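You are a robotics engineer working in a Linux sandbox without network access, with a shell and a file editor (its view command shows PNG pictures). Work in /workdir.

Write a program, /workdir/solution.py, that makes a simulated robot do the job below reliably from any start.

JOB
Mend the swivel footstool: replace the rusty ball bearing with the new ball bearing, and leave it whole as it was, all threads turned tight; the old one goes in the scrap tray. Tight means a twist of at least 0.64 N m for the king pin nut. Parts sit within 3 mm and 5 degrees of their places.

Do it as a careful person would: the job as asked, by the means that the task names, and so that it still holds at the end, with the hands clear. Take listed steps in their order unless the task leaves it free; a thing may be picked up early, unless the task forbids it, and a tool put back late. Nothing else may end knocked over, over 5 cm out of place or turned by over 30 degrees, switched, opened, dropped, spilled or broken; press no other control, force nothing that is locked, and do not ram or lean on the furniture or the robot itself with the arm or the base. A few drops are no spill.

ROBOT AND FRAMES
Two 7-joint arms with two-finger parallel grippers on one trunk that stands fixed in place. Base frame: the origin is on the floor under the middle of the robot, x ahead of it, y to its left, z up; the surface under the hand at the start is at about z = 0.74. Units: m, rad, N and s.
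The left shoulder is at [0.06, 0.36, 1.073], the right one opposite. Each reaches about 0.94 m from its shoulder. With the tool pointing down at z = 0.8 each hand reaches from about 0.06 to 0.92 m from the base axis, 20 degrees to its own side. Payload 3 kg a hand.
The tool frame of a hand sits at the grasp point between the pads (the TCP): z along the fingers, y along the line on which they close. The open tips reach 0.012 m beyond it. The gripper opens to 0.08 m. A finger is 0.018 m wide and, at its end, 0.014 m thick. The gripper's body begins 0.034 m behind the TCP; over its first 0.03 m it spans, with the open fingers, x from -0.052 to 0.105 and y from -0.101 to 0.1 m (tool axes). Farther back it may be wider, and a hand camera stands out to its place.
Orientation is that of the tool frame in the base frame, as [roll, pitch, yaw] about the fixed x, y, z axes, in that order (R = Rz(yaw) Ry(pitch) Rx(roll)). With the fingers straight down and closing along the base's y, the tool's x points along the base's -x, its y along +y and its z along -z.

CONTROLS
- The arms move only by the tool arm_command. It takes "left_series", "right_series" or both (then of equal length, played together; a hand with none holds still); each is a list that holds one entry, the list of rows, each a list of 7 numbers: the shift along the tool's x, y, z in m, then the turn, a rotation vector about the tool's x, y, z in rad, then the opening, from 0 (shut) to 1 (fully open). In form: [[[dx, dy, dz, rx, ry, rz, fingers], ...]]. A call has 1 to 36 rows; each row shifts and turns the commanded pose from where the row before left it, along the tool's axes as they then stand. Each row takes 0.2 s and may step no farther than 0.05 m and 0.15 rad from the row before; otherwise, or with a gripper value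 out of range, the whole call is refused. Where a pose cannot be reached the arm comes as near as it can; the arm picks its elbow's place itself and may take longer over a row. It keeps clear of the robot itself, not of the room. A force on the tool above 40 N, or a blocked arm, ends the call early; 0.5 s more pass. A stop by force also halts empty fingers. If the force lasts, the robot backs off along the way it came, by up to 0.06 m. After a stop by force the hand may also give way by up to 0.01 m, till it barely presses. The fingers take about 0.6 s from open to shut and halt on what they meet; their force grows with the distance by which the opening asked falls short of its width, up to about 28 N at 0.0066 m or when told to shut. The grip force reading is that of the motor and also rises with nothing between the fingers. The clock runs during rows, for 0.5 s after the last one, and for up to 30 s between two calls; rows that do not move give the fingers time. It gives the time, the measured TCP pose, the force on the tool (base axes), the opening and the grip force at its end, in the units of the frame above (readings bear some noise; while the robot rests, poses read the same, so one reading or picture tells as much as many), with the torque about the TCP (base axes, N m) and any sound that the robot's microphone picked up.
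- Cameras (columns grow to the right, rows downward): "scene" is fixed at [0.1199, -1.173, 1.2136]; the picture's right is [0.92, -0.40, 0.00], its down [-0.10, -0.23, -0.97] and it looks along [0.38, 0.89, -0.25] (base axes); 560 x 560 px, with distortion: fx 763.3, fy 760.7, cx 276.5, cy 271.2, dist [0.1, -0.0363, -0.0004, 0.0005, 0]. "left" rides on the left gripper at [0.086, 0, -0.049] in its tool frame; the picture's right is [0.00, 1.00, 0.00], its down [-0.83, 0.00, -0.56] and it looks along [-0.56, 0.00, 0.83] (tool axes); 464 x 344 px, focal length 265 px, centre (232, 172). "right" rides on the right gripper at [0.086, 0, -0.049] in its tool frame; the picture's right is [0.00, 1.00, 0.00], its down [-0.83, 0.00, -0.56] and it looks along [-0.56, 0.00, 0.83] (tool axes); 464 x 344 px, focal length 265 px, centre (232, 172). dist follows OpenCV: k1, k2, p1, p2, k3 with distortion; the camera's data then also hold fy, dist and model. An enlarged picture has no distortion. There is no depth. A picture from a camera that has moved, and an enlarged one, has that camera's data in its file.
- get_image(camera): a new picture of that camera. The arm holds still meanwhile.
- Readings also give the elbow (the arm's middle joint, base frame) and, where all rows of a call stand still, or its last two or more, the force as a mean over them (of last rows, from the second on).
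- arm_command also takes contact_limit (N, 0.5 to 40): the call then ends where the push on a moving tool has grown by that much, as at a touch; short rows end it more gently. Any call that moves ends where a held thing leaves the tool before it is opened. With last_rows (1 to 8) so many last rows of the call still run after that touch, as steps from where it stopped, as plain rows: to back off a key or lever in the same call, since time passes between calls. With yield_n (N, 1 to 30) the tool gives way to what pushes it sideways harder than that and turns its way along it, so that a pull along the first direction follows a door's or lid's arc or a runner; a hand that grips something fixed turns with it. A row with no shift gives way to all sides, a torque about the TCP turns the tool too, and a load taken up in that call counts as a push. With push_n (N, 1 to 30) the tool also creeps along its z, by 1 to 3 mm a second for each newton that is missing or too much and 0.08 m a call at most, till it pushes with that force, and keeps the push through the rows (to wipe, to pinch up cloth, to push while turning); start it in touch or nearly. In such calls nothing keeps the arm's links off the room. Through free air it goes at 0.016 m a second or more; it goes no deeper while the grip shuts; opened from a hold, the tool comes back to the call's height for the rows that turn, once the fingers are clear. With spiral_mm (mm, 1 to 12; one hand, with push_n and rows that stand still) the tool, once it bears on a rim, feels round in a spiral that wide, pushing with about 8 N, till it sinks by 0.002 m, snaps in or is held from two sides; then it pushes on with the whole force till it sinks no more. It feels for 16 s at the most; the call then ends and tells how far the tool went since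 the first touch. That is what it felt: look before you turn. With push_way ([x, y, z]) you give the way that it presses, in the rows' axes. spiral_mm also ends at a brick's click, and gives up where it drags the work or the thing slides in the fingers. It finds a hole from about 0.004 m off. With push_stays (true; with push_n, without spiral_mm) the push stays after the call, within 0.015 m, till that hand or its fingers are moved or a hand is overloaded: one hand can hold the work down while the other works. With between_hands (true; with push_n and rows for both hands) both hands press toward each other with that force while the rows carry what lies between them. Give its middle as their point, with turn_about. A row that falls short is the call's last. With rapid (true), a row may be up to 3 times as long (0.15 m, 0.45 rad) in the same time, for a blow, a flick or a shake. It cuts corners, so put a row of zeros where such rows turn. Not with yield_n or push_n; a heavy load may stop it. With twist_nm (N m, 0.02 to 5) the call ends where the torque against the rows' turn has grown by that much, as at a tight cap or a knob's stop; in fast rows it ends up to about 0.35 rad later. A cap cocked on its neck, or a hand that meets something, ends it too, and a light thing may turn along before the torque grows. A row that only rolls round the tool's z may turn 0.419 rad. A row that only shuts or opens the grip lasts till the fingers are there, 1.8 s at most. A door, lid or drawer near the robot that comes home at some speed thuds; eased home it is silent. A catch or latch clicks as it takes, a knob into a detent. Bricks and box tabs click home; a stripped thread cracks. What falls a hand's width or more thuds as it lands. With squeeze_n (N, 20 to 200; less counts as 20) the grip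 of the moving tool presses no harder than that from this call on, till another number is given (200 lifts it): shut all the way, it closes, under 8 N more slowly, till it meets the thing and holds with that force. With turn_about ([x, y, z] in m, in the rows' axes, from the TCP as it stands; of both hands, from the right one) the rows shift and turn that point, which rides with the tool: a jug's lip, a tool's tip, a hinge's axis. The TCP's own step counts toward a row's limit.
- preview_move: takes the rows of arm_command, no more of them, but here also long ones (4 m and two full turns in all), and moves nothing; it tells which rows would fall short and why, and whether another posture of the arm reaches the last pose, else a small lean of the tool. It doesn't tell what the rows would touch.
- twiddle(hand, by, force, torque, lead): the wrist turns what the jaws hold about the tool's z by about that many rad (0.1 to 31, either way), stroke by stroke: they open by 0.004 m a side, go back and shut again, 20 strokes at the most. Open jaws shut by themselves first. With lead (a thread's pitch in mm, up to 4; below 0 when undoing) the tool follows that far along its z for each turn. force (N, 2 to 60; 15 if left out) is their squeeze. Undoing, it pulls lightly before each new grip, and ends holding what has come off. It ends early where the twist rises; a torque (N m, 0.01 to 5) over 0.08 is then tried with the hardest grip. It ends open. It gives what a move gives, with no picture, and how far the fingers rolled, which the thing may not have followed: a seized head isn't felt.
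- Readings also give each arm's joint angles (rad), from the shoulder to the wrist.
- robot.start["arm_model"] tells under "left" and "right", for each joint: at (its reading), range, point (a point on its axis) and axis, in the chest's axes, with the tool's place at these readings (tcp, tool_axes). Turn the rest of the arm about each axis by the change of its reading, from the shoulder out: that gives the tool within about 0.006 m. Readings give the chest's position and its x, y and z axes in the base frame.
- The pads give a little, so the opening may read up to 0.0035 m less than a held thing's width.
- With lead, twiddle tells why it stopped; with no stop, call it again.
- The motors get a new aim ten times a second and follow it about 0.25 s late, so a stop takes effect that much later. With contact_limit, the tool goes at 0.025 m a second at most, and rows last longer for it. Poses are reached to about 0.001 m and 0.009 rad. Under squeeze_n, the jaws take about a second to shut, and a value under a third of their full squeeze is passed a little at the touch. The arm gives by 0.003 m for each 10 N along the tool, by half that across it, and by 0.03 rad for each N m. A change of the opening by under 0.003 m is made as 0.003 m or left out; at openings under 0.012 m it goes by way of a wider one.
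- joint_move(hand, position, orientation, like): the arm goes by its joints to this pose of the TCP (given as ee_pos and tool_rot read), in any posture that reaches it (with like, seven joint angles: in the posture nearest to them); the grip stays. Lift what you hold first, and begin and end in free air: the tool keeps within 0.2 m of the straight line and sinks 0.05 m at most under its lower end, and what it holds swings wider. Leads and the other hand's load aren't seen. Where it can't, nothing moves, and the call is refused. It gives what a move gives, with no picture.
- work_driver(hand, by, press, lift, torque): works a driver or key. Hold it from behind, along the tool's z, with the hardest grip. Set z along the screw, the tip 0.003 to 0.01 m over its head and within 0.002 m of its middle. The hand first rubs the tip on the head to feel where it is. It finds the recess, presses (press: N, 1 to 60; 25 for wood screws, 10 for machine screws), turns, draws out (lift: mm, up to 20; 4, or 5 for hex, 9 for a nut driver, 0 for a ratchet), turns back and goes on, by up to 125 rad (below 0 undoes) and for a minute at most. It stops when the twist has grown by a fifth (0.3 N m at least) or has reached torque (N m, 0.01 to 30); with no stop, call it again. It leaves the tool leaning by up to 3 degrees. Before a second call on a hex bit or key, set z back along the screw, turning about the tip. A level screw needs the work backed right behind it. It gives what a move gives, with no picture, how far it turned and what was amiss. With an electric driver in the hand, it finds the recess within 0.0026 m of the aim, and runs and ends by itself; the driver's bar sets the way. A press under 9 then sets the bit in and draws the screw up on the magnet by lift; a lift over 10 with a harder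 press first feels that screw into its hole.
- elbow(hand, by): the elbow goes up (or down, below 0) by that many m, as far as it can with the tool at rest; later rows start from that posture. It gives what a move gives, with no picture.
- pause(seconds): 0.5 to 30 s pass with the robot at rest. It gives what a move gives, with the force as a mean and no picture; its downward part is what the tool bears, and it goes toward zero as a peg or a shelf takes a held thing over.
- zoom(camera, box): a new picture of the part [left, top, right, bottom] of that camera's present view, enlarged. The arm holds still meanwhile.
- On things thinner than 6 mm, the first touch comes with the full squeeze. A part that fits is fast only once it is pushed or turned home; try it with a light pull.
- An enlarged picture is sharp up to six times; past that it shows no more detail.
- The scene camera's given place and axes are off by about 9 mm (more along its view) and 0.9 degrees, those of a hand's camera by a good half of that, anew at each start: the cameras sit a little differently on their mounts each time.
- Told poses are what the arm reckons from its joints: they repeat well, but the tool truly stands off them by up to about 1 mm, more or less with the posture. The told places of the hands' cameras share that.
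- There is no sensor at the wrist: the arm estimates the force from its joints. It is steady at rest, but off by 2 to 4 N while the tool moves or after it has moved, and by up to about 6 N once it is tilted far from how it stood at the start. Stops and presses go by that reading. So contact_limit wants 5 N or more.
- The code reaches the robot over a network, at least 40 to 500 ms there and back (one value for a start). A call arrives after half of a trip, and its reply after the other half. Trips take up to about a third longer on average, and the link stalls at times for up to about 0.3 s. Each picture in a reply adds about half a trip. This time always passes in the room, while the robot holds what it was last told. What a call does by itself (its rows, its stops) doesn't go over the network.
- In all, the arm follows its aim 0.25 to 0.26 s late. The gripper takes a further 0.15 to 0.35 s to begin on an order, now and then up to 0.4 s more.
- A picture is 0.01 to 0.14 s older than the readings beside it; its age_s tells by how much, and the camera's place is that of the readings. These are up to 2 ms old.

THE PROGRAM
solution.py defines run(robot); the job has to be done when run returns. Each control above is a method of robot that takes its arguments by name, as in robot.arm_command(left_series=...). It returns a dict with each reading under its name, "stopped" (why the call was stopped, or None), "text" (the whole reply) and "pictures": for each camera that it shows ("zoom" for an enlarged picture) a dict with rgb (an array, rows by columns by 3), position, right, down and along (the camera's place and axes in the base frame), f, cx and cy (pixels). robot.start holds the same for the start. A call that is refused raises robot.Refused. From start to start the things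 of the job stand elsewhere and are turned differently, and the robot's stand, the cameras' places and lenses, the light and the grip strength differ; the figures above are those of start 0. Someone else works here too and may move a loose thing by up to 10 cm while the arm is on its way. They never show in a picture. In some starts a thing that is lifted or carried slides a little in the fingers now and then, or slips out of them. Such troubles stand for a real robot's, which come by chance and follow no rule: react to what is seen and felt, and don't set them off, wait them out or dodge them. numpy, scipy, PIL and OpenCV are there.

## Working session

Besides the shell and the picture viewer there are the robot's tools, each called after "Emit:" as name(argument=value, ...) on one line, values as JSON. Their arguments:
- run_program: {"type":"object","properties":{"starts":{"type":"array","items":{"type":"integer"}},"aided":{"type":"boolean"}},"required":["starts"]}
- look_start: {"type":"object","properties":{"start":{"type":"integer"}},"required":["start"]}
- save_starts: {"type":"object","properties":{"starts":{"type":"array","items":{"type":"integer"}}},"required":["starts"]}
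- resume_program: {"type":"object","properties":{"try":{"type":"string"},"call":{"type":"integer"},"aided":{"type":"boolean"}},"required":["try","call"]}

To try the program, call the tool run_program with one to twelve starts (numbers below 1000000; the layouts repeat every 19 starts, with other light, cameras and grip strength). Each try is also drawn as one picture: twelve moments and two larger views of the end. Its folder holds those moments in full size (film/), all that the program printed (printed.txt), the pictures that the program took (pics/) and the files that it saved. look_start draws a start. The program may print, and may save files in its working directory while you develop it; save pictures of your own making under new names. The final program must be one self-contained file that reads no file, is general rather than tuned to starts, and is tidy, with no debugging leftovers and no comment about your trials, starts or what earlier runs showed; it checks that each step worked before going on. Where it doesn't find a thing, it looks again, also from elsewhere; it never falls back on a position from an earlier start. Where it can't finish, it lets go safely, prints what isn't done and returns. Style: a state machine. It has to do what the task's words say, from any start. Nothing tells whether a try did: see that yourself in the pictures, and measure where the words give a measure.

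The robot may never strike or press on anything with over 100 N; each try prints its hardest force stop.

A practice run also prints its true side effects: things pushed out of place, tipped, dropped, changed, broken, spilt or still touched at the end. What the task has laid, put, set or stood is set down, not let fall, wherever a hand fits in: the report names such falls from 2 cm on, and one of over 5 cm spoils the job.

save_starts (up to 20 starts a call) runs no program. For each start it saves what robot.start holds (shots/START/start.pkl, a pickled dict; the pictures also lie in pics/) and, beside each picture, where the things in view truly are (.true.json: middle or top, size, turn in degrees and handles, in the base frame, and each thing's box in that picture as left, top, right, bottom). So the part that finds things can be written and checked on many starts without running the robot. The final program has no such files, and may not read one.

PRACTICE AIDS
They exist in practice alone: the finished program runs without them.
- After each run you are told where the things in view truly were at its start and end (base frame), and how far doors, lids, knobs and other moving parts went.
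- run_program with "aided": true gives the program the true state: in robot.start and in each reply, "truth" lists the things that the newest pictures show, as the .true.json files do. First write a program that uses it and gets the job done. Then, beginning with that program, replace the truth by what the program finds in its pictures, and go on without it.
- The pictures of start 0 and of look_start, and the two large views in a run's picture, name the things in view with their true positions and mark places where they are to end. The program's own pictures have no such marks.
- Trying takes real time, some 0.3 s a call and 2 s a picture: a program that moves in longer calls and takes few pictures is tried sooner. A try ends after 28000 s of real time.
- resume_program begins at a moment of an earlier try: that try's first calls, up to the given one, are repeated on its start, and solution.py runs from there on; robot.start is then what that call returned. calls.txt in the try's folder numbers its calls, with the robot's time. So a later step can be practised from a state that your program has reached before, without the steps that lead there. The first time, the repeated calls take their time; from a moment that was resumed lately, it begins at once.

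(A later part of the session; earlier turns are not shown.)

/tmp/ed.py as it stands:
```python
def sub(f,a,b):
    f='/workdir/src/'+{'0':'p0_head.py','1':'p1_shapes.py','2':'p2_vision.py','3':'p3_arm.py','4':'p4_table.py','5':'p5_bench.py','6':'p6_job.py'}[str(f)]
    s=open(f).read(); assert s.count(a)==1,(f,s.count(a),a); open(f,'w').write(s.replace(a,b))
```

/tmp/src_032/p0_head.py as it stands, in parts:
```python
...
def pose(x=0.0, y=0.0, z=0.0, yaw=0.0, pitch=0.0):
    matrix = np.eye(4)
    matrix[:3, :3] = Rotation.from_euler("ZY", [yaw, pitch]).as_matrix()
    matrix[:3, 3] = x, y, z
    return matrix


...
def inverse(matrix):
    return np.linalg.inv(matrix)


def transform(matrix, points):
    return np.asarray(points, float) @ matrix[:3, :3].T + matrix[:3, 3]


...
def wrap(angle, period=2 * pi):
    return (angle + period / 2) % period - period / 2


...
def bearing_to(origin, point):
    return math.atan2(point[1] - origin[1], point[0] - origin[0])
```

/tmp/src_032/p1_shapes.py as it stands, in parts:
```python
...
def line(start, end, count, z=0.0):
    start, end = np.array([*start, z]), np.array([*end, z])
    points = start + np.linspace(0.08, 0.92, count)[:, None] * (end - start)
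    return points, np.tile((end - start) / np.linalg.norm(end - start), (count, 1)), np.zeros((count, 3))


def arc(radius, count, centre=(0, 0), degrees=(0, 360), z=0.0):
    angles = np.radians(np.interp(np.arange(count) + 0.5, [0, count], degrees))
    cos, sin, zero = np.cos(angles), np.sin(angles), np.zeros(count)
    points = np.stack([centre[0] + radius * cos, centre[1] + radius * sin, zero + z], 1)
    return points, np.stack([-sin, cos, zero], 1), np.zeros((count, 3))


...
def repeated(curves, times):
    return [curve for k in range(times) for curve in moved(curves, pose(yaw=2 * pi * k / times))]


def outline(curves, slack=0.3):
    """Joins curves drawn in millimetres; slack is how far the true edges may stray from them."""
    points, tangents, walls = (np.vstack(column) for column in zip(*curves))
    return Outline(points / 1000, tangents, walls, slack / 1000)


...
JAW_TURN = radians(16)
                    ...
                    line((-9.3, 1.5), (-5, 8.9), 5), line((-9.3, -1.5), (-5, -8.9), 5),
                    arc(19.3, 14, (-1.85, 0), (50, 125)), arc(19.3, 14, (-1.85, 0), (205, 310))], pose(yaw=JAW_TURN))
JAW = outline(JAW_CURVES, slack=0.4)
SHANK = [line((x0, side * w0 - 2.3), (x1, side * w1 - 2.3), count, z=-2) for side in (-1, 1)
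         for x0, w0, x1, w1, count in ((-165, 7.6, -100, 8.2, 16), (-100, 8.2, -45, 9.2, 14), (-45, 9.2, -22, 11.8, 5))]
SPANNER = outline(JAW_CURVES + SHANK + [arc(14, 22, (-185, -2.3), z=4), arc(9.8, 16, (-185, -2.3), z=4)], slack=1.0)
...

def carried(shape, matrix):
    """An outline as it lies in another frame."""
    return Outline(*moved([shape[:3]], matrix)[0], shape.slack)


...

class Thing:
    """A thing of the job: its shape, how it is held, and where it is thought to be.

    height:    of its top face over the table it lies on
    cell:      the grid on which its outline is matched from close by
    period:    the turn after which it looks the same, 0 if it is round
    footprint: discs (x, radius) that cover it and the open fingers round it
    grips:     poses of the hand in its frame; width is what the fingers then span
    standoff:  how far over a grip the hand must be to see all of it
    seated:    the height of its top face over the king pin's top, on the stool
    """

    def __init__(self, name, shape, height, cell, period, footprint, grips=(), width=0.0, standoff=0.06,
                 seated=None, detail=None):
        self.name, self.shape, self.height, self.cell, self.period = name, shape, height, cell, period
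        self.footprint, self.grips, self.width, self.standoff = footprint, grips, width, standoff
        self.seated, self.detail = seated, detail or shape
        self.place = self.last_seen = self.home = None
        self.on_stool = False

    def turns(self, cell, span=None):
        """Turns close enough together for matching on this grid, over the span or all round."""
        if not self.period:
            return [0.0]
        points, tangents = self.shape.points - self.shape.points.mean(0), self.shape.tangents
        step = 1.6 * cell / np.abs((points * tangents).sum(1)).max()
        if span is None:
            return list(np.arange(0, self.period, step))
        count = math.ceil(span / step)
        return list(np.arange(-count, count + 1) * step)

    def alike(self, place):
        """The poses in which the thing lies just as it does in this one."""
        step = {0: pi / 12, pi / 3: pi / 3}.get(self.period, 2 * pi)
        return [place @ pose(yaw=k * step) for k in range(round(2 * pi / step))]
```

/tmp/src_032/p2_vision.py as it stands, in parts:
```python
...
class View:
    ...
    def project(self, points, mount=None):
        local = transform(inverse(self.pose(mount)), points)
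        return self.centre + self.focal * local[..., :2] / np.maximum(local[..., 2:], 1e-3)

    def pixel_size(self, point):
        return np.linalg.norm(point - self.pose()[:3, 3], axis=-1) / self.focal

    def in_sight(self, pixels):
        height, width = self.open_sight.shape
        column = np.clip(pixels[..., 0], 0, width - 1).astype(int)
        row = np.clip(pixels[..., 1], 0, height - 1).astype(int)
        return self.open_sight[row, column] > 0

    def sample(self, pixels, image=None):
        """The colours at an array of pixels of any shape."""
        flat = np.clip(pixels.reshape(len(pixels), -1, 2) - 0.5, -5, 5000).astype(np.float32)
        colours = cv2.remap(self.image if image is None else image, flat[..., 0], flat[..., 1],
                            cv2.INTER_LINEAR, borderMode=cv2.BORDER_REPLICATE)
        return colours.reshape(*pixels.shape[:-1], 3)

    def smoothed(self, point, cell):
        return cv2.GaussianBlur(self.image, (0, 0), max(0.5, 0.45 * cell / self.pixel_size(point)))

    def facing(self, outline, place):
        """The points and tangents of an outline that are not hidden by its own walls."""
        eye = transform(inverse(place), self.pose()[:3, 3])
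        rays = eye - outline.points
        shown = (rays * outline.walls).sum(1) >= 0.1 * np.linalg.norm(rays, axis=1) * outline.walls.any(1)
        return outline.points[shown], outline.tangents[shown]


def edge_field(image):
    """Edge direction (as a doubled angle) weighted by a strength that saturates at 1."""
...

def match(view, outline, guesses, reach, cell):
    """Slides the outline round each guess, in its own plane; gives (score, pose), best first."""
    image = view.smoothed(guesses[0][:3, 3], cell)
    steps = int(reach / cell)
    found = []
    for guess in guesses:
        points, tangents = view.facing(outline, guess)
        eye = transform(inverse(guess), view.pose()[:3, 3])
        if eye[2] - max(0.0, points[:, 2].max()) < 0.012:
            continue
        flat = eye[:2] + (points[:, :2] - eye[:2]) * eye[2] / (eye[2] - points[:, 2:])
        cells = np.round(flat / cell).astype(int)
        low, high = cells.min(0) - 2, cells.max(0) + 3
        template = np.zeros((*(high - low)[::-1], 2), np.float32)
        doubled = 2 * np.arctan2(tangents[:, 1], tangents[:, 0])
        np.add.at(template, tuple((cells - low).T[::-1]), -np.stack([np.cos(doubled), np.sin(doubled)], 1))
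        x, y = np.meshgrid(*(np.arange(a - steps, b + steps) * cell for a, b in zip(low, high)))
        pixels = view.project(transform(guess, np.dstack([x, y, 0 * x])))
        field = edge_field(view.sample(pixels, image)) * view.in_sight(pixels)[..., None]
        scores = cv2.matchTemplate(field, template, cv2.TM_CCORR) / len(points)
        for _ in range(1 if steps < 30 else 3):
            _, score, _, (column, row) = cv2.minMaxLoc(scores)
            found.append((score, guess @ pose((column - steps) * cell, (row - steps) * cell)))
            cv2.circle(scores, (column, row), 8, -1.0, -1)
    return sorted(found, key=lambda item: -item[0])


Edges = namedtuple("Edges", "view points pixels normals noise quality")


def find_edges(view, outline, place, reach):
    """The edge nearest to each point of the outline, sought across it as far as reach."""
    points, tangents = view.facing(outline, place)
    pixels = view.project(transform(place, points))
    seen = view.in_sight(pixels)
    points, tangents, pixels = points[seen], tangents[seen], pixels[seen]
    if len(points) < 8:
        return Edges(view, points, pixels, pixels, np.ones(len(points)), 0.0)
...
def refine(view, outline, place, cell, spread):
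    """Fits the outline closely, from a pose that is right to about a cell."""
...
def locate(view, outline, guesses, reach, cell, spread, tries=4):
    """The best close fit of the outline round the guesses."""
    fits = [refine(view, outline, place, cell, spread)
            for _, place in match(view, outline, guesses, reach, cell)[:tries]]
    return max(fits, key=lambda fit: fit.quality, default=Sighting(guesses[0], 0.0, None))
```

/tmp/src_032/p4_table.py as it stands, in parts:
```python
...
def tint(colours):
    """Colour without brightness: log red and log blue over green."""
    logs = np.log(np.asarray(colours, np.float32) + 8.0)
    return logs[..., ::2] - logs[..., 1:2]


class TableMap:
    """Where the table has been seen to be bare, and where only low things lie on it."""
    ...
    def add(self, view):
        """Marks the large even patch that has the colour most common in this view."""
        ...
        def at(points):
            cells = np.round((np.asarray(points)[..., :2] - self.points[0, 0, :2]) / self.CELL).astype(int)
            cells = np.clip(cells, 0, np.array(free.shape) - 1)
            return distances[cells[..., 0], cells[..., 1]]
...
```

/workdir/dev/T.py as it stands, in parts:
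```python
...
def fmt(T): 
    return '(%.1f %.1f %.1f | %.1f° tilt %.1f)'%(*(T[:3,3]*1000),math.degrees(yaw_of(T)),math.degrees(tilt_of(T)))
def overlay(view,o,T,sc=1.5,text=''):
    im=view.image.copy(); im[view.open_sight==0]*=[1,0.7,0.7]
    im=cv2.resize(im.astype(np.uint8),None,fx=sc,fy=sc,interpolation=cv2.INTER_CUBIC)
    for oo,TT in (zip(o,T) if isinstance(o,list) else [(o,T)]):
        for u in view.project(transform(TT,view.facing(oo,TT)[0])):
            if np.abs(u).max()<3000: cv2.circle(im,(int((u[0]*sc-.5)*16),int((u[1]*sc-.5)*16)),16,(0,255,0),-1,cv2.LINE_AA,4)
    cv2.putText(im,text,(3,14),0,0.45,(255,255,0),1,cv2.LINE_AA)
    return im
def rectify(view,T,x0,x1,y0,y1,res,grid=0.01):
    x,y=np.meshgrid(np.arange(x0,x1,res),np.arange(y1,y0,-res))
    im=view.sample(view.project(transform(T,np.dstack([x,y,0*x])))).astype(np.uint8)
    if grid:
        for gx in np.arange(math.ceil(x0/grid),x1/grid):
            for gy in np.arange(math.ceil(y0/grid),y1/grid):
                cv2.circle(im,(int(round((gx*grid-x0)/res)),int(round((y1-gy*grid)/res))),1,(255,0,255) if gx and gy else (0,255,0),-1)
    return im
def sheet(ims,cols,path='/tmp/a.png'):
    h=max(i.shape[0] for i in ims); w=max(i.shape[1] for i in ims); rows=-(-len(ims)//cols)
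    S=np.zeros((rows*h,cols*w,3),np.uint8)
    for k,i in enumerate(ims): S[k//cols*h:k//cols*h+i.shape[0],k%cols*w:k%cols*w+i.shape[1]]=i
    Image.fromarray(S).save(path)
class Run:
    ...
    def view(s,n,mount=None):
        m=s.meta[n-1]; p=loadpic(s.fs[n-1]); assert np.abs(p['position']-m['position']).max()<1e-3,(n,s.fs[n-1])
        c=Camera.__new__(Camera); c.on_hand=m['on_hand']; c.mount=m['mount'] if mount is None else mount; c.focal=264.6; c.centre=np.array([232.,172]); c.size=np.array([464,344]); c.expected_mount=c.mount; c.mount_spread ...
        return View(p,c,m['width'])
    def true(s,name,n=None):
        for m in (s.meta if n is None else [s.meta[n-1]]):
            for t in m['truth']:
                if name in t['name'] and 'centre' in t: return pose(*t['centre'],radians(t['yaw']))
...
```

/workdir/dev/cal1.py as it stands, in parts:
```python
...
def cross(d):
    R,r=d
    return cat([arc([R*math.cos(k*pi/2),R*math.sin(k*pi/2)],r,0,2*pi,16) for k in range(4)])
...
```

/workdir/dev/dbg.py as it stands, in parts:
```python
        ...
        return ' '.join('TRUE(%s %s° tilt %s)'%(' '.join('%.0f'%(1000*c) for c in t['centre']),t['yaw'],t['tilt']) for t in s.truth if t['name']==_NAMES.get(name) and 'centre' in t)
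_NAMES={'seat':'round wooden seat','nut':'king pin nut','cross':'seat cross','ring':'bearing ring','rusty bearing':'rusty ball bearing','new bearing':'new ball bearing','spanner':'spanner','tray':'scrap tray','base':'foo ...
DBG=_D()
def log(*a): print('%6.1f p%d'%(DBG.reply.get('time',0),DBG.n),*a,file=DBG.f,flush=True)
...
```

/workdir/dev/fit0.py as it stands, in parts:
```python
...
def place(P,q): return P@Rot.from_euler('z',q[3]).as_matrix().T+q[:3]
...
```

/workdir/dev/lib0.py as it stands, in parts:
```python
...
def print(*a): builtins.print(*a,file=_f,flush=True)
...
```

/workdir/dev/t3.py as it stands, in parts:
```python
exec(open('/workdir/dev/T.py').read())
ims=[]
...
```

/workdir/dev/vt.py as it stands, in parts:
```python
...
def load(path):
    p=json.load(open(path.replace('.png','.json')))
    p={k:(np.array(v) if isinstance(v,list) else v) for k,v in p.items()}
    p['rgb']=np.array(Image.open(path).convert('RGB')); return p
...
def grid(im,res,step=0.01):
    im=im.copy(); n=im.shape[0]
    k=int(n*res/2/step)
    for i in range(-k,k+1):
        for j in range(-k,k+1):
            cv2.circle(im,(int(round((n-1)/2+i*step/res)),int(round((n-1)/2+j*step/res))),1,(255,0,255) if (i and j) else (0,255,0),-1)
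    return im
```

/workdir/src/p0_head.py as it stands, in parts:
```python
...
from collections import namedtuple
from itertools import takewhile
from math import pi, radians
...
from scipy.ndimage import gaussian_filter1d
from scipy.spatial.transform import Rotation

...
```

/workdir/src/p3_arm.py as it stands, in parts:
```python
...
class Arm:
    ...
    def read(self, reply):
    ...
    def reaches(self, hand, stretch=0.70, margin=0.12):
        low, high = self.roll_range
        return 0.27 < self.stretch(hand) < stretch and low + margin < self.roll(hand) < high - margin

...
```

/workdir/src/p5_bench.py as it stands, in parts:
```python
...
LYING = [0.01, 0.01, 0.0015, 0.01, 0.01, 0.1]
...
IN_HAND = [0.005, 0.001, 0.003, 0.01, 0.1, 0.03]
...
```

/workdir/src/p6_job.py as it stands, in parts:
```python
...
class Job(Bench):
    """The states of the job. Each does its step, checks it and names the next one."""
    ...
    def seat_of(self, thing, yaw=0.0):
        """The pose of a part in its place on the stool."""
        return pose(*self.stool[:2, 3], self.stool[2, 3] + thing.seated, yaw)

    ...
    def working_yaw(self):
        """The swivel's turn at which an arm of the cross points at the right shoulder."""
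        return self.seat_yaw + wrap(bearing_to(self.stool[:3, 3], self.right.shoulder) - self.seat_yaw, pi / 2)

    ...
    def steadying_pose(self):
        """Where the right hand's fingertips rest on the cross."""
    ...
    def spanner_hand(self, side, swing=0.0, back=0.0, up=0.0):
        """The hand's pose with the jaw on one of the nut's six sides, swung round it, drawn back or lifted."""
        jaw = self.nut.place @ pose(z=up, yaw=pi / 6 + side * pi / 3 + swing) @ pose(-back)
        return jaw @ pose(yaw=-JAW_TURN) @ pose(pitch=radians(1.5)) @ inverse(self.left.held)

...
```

```bash
cd /workdir && cat > dev/win.py <<'E'
exec(open('/workdir/dev/T.py').read())
class R: pass
def job(n):
    r=R(); r.start=pickle.load(open(f'/workdir/shots/{n}/start.pkl','rb')); j=Job(r)
    tr=json.load(open(glob.glob(f'/workdir/shots/{n}/**/*scene.true.json',recursive=True)[0]))
    tr=tr if isinstance(tr,list) else tr['things']
    s=[t for t in tr if t['name']=='round wooden seat'][0]
    j.stool=pose(*s['centre'][:2],0.8846); j.seat_yaw=radians(s['yaw'])
    j.cross.place=j.seat_of(j.cross,j.working_yaw()); j.nut.place=j.seat_of(j.nut,0)
    return j
class D:
    def __getattr__(s,k): return lambda *a:None
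DBG=D(); log=lambda *a:None
if __name__=='__main__':
  for n in range(19):
    j=job(n); nut=j.nut.place[:3,3]; st=bearing_to(nut,j.steadying_pose()[:3,3]); out=[]
    for L,stretch,margin in ((0.066,0.71,0.06),(0.082,0.71,0.06),(0.082,0.716,-0.22)):
        j.left.held=inverse(pose(-L,-0.0023,0.007,pi)); ok=[]
        for a in range(0,360):
            h=j.spanner_hand(0,radians(a)); hd=math.degrees(wrap(bearing_to(nut,h[:3,3])-st-pi))
            if -100<hd<110 and all(j.left.reaches(j.spanner_hand(0,radians(a),b),stretch,margin) for b in (0,0.024)): ok.append(round(hd))
        ok=np.sort(ok); segs=np.split(ok,np.where(np.diff(ok)>2)[0]+1)
        out.append(' '.join('%d..%d'%(s[0],s[-1]) for s in segs if len(s)))
    print(n,nut[:2],'steadied %.0f'%math.degrees(st),' | '.join('%-22s'%o for o in out))
E
python3 dev/win.py
```

```text
0 [0.582 0.161] steadied -135 -100..57 94..109       | -99..59 95..110        | -99..73 81..110       
1 [0.572 0.247] steadied -130 -100..61 98..109       | -99..63 99..110        | -99..77 85..110       
2 [0.785 0.167] steadied -144 4..71 108..110         | 12..72 109..110        | 7..87 95..110         
3 [0.606 0.281] steadied -130 -100..65 102..109      | -100..66 103..109      | -100..81 89..109      
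4 [0.677 0.19 ] steadied -138 -100..65 102..109      | -99..66 103..110       | -99..81 89..110       
5 [0.77  0.299] steadied -137 -100..74               | -99..-85 -17..75       | -99..-78 -24..90 98..110
6 [0.579 0.332] steadied -127 -99..67 104..110       | -100..68 104..109      | -100..83 91..109      
7 [0.585 0.172] steadied -135 -99..58 95..110        | -100..59 95..109       | -100..74 82..109      
8 [0.589 0.23 ] steadied -132 -99..61 98..110        | -100..62 98..109       | -100..77 85..109      
9 [0.682 0.331] steadied -132 -99..72 109..110       | -99..73 110..110       | -99..88 96..110       
10 [0.641 0.352] steadied -129 -100..71 108..109      | -99..72 109..110       | -99..87 95..110       
11 [0.684 0.239] steadied -136 -100..67 105..109      | -99..69 105..110       | -99..84 92..110       
12 [0.683 0.345] steadied -131 -100..72 109..109      | -100..73               | -100..88 96..109      
13 [0.584 0.256] steadied -130 -100..62 99..109       | -99..64 100..110       | -99..78 86..110       
14 [0.684 0.153] steadied -141 -99..65 102..110       | -100..65 102..109      | -100..80 88..109      
15 [0.797 0.282] steadied -139 0..75                  | 9..76                  | 5..91 99..110         
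16 [0.634 0.318] steadied -130 -100..69 106..109      | -99..70 106..110       | -99..85 93..110       
17 [0.719 0.366] steadied -132 -100..75               | -99..76                | -99..91 99..110       
18 [0.799 0.236] steadied -141 5..73                  | 13..74                 | 9..89 97..110         
```

```bash
cd /workdir && cat > /tmp/t.py <<'E'
exec(open('/workdir/dev/T.py').read())
r=Run('032_start22'); ims=[]
for n,held in ((38,pose(-0.0635,-0.0042,-0.0053,pi)),(103,pose(-0.0674,-0.0043,-0.0053,pi))):
    v=r.view(n); sh=carried(JAW,held)
    f=locate(v,sh,[v.hand],0.007,0.0007,IN_HAND,1)
    T=f.place@held; print(fmt(inverse(v.hand)@T),f.quality)
    ims.append(overlay(v,SPANNER,T,1.5))
    ims.append(rectify(v,T@pose(z=-0.002),-0.07,0.03,-0.03,0.03,0.00015))
sheet(ims,2)
E
python3 /tmp/t.py
```

```text
(-63.5 -4.2 -5.3 | 179.8° tilt 1.5) 0.9520248
(-67.5 -4.3 -5.0 | 179.9° tilt 1.3) 0.969697
```

View /tmp/a.png

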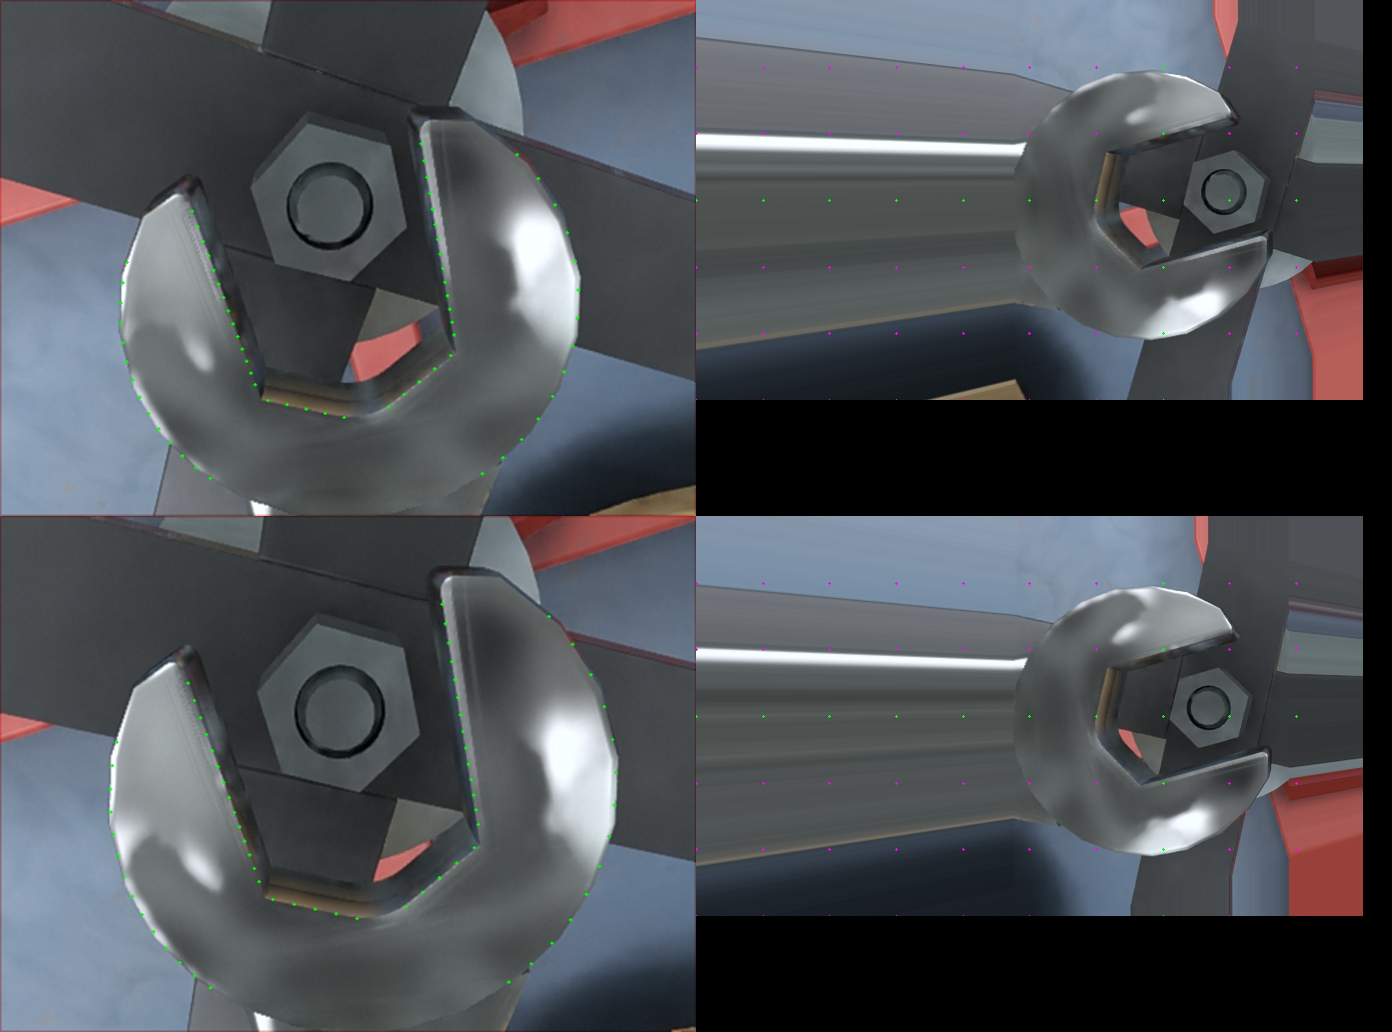

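```bash
cd /workdir && cat > /tmp/t.py <<'E'
exec(open('/workdir/dev/T.py').read())
import re
ims=[]
for run in ('032_start22','032_start23','032_start34'):
  r=Run(run)
  for l in open(r.d+'/log.txt'):
    m=re.match(r'\s*[\d.]+ p(\d+) sight left spanner \(([-\d.]+) ([-\d.]+) ([-\d.]+)\|([-\d.]+)',l)
    if m and len(ims)<['032_start22','032_start23','032_start34'].index(run)+1:
        n=int(m[1]); v=r.view(n); T=pose(*[float(m[k])/1000 for k in (2,3,4)],radians(float(m[5])))
        f=refine(v,SPANNER,T,0.001,LYING); T=f.place
        res=0.0002; im=rectify(v,T@pose(z=-0.001),-0.21,0.03,-0.03,0.03,res,0)
        for p in SPANNER.points: cv2.circle(im,(int((p[0]+0.21)/res),int((0.03-p[1])/res)),1,(0,255,0),-1)
        ims.append(im)
sheet(ims,1)
E
python3 /tmp/t.py
```

```text
(no output)
```

View /tmp/a.png

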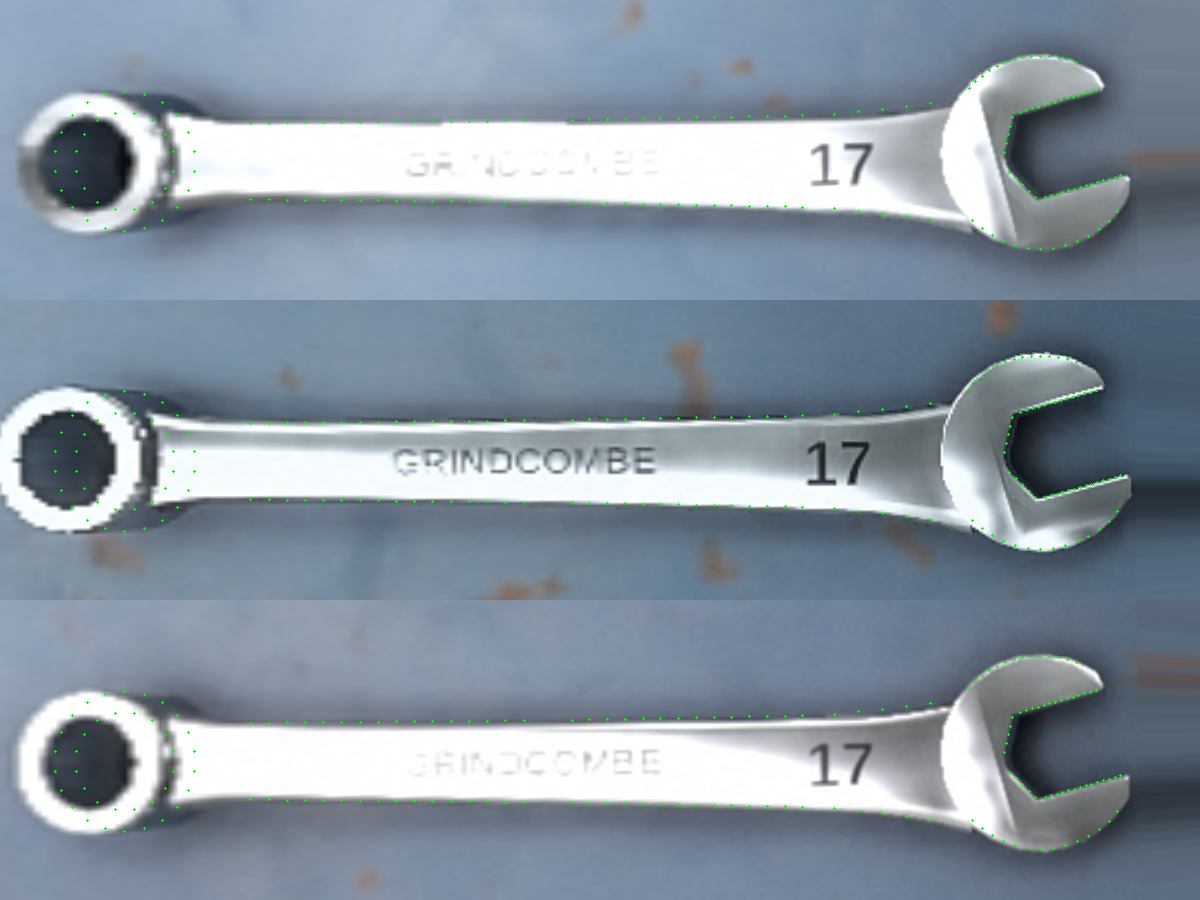

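```bash
cd /workdir && cp -r src /tmp/src_a && cat > /tmp/e2.py <<'E'
import sys,re; sys.path.insert(0,'/workdir/dev')
from ed import sub
def between(f,a,b,new):
    p='/workdir/src/'+f; s=open(p).read(); i=s.index(a); j=s.index(b,i) if b else len(s); open(p,'w').write(s[:i]+new+s[j:])
sub(0,'from itertools import takewhile','from itertools import product, takewhile')
sub(0,'from scipy.spatial.transform','from scipy.spatial import KDTree\nfrom scipy.spatial.transform')
between('p2_vision.py','def match(','Edges = ','''def match(view, outline, guesses, reach, cell):
    """Slides the outline sideways round each guess; gives (score, pose), best first."""
    eye, middle = view.pose()[:3, 3], transform(guesses[0], outline.points.mean(0))
    depth, steps = eye[2] - middle[2], int(reach / cell)
    drawings = []
    for guess in guesses:
        points, tangents = view.facing(outline, guess)
        rays = transform(guess, [points, points + 1e-4 * tangents]) - eye
        if rays[..., 2].max() < -0.012:
            here, ahead = rays[..., :2] * depth / -rays[..., 2:]
            doubled = 2 * np.arctan2(*(ahead - here).T[::-1])
            drawings.append((np.round(here / cell).astype(int), doubled, guess, -rays[..., 2].mean() / depth))
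    if not drawings:
        return []
    every = np.vstack([drawing[0] for drawing in drawings])
    low, high = every.min(0) - steps - 2, every.max(0) + steps + 3
    x, y = np.meshgrid(*(eye[axis] + np.arange(low[axis], high[axis]) * cell for axis in (0, 1)))
    pixels = view.project(np.dstack([x, y, np.full_like(x, middle[2])]))
    field = edge_field(view.sample(pixels, view.smoothed(middle, cell))) * view.in_sight(pixels)[..., None]
    found = []
    for cells, doubled, guess, scale in drawings:
        corner, (width, height) = cells.min(0), np.ptp(cells, axis=0) + 1
        template = np.zeros((height, width, 2), np.float32)
        np.add.at(template, tuple((cells - corner).T[::-1]), -np.stack([np.cos(doubled), np.sin(doubled)], 1))
        left, top = corner - steps - low
        window = field[top:top + height + 2 * steps, left:left + width + 2 * steps]
        scores = cv2.matchTemplate(window, template, cv2.TM_CCORR) / len(cells)
        for _ in range(1 if steps < 30 else 2):
            _, score, _, peak = cv2.minMaxLoc(scores)
            slid = guess.copy()
            slid[:2, 3] += np.subtract(peak, steps) * cell * scale
            found.append((score, slid))
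            cv2.circle(scores, peak, 8, -1.0, -1)
    return sorted(found, key=lambda item: -item[0])


''')
sub(2,'''    def pixel_size(self, point):''','''    def at_height(self, point, height):
        """Where the line of sight through the point is at this height."""
        eye = self.pose()[:3, 3]
        return eye + (point - eye) * (height - eye[2]) / (point[2] - eye[2])

    def pixel_size(self, point):''')
sub(1,'''                    arc(19.3, 14, (-1.85, 0), (50, 125)), arc(19.3, 14, (-1.85, 0), (205, 310))], pose(yaw=JAW_TURN))''','''                    arc(19.3, 42, (-1.85, 0), (50, 310))], pose(yaw=JAW_TURN))''')
sub(1,'((-165, 7.6, -100, 8.2, 16), (-100, 8.2, -45, 9.2, 14), (-45, 9.2, -22, 11.8, 5))]','((-165, 7.6, -100, 8.2, 16), (-100, 8.2, -40, 9, 14), (-40, 9, -22, 11.2, 5))]')
between('p1_shapes.py','class Thing:',None,'''class Thing:
    """A thing of the job: its shape, how it is held, and where it is thought to be.

    height:    of its top face over the table it lies on
    cell:      the grid on which its outline is matched from close by
    period:    the turn after which it looks the same, 0 if it is round
    footprint: discs (x, radius) that cover it and the open fingers round it
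    grips:     poses of the hand in its frame; width is what the fingers then span
    standoff:  how far over a grip the hand must be to see all of it
    seated:    the height of its top face over the king pin's top, on the stool
    tumbles:   how it may lie after a fall: its tilt, and which of its sides is down, in degrees
    """

    def __init__(self, name, shape, height, cell, period, footprint, grips=(), width=0.0, standoff=0.06,
                 seated=None, detail=None, tumbles=()):
        self.name, self.shape, self.height, self.cell, self.period = name, shape, height, cell, period
        self.footprint, self.grips, self.width, self.standoff = footprint, grips, width, standoff
        self.seated, self.detail, self.tumbles = seated, detail or shape, list(tumbles)
        self.place = self.last_seen = self.home = None
        self.on_stool = False
        self.failed_grips = []

    def lose(self, last_seen):
        self.place, self.last_seen = None, last_seen

    def points(self):
        return transform(self.place, self.shape.points)

    def turn_step(self, cell):
        """A turn that is small enough for matching on this grid."""
        points, tangents = self.shape.points - self.shape.points.mean(0), self.shape.tangents
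        return 1.6 * cell / max(np.abs((points * tangents).sum(1)).max(), 5 * cell)

    def turns(self, cell, span=None):
        """The turns to try in matching, over the span or all round."""
        if not self.period:
            return [0.0]
        step = self.turn_step(cell)
        if span is None:
            return list(np.arange(0, self.period, step))
        count = math.ceil(span / step)
        return list(np.arange(-count, count + 1) * step)

    def flat_rests(self, cell):
        """Its poses when it lies flat on a surface at height 0."""
        return [pose(z=self.height, yaw=turn) for turn in self.turns(cell)]

    def tipped_rests(self, cell):
        """Its poses when it leans or stands on edge on a surface at height 0."""
        rests = []
        for tilt, side in np.radians(self.tumbles):
            tipped = pose(pitch=tilt) @ pose(yaw=side)
            height = self.height * tipped[2, 2] - transform(tipped, self.shape.points * [1, 1, 0])[:, 2].min()
            rests += [pose(z=height, yaw=yaw) @ tipped for yaw in np.arange(0, 2 * pi, self.turn_step(cell))]
        return rests

    def alike(self, place):
        """The poses in which the thing lies just as it does in this one."""
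        step = {0: pi / 12, pi / 3: pi / 3}.get(self.period, 2 * pi)
        return [place @ pose(yaw=k * step) for k in range(round(2 * pi / step))]


class Spanner(Thing):
    """The spanner, whose jaw points to the other side when it has fallen on its back."""

    def __init__(self):
        super().__init__("spanner", SPANNER, 0.0064, 0.0015, 2 * pi,
                         [(0, 0.035), (-0.08, 0.045), (-0.13, 0.035), (-0.18, 0.03)],
                         grips=[pose(-0.082, -0.0023, 0.007, pi)], width=0.018, standoff=0.12, detail=JAW,
                         tumbles=[*product((10, 22), (0, 180)), *product((45, 90), (90, 270))])
        self.jaw_turn = JAW_TURN

    def turn_over(self):
        self.shape, self.detail = carried(self.shape, MIRROR), carried(self.detail, MIRROR)
        self.grips, self.jaw_turn = [MIRROR @ self.grips[0] @ MIRROR], -self.jaw_turn

    def balance(self, droop):
        """Moves the grip along the shank, toward the end that has sunk."""
        along = np.clip(self.grips[0][0, 3] - math.copysign(0.005, droop), -0.092, -0.072)
        self.grips = [pose(along, *self.grips[0][1:3, 3], pi)]


''')
sub(1,'''def carried(shape, matrix):''','''MIRROR = np.diag([1.0, -1.0, 1.0, 1.0])

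# The base's feet, gussets, column and cup, as points under the top of the king pin.
BASE_BODY = outline(repeated([line((15, y), (145, y), 22, -114) for y in (-13, 0, 13)]
                             + [line((15, 0), (15 + reach, 0), 5, -55 - 1.2 * reach) for reach in range(5, 50, 8)], 4)
                    + [arc(17, 12, z=z) for z in range(-140, -40, 15)] + [arc(31, 28, z=z) for z in (-48, -36)]).points


def carried(shape, matrix):''')
E
python3 /tmp/e2.py; cat > /tmp/t.py <<'E'
exec(open('/workdir/dev/T.py').read())
import re
# cup radius + table tint reference
r=Run('032_start22'); v=r.view(82)
ims=[rectify(v,pose(0.6038,0.2797,0.848),-0.045,0.045,-0.045,0.045,0.0002)]
v=r.view(27); 
sheet(ims,1)
for run in sorted(glob.glob('/workdir/runs/032_*')):
    r=Run(run); ref={}
    for n in range(1,17):
        m=r.meta[n-1]
        if m['f']<300:
            v=r.view(n); t=TableMap(); t.add(v); px=v.project(t.points[t.bare]); 
            if len(px): ref.setdefault(m['side'],[]).append(np.median(tint(v.sample(px[:30000])),0))
    out={}
    for l in open(r.d+'/log.txt'):
        m=re.match(r'\s*[\d.]+ p(\d+) sight (\w+) (ring|new bearing|rusty bearing) \(([-\d.]+) ([-\d.]+) ([-\d.]+)\|.*q([\d.]+) .*TRUE\(([-\d]+) ([-\d]+)',l)
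        if m and float(m[7])>0.7 and abs(float(m[4])-float(m[8]))<15:
            v=r.view(int(m[1])); T=pose(*[float(m[k])/1000 for k in (4,5,6)])
            out.setdefault(m[3],[]).append(np.median(tint(v.sample(v.project(transform(T,arc(22.5e-3,24)[0])))),0)-np.median(ref[m[2]],0))
    print(run[-2:],'ref',np.median(ref['left'],0).round(2),np.ptp(ref['left'],axis=0).round(2),' '.join('%s r%.2f..%.2f b%.2f..%.2f'%(k[:4],*np.sort(np.array(a),0)[[0,-1]].T.ravel()) for k,a in sorted(out.items())))
E
python3 /tmp/t.py
```

```text
20 ref [-0.18  0.15] [0.01 0.01] new  r0.16..0.36 b-1.01..-0.58 ring r0.08..0.09 b-0.13..-0.12 rust r0.52..0.53 b-0.37..-0.37
21 ref [-0.13  0.09] [0.02 0.01] new  r0.13..0.33 b-0.99..-0.44 ring r0.08..0.09 b-0.12..-0.11 rust r0.52..0.53 b-0.38..-0.36
22 ref [-0.16  0.14] [0.02 0.02] new  r0.12..0.35 b-0.98..-0.47 ring r0.07..0.09 b-0.11..-0.11 rust r0.51..0.53 b-0.37..-0.35
23 ref [-0.2   0.15] [0.01 0.01] new  r0.17..0.34 b-0.95..-0.22 ring r0.09..0.10 b-0.13..-0.12 rust r0.53..0.54 b-0.38..-0.36
24 ref [-0.09  0.08] [0.01 0.  ] new  r0.27..0.35 b-0.99..-0.92 ring r0.09..0.10 b-0.12..-0.11 rust r0.52..0.53 b-0.38..-0.37
25 ref [-0.18  0.13] [0.02 0.01] new  r0.12..0.34 b-0.99..-0.22 ring r0.09..0.09 b-0.11..-0.10 rust r0.53..0.54 b-0.37..-0.37
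26 ref [-0.1   0.12] [0.02 0.02] new  r0.30..0.33 b-0.99..-0.95 ring r0.08..0.09 b-0.13..-0.12 rust r0.51..0.53 b-0.38..-0.37
27 ref [-0.14  0.11] [0.02 0.01] new  r0.31..0.31 b-0.98..-0.98
29 ref [-0.12  0.09] [0.01 0.01] new  r0.10..0.33 b-0.99..-0.27 ring r0.07..0.10 b-0.13..-0.11 rust r0.52..0.53 b-0.37..-0.36
34 ref [-0.14  0.14] [0.01 0.01] new  r0.17..0.35 b-0.98..-0.64 ring r0.09..0.09 b-0.12..-0.11 rust r0.52..0.54 b-0.39..-0.37
36 ref [-0.16  0.13] [0.01 0.  ] new  r0.14..0.14 b-0.21..-0.21
37 ref [-0.18  0.15] [0.01 0.01] new  r0.15..0.35 b-0.99..-0.36 ring r0.09..0.10 b-0.12..-0.11 rust r0.53..0.54 b-0.37..-0.36
```

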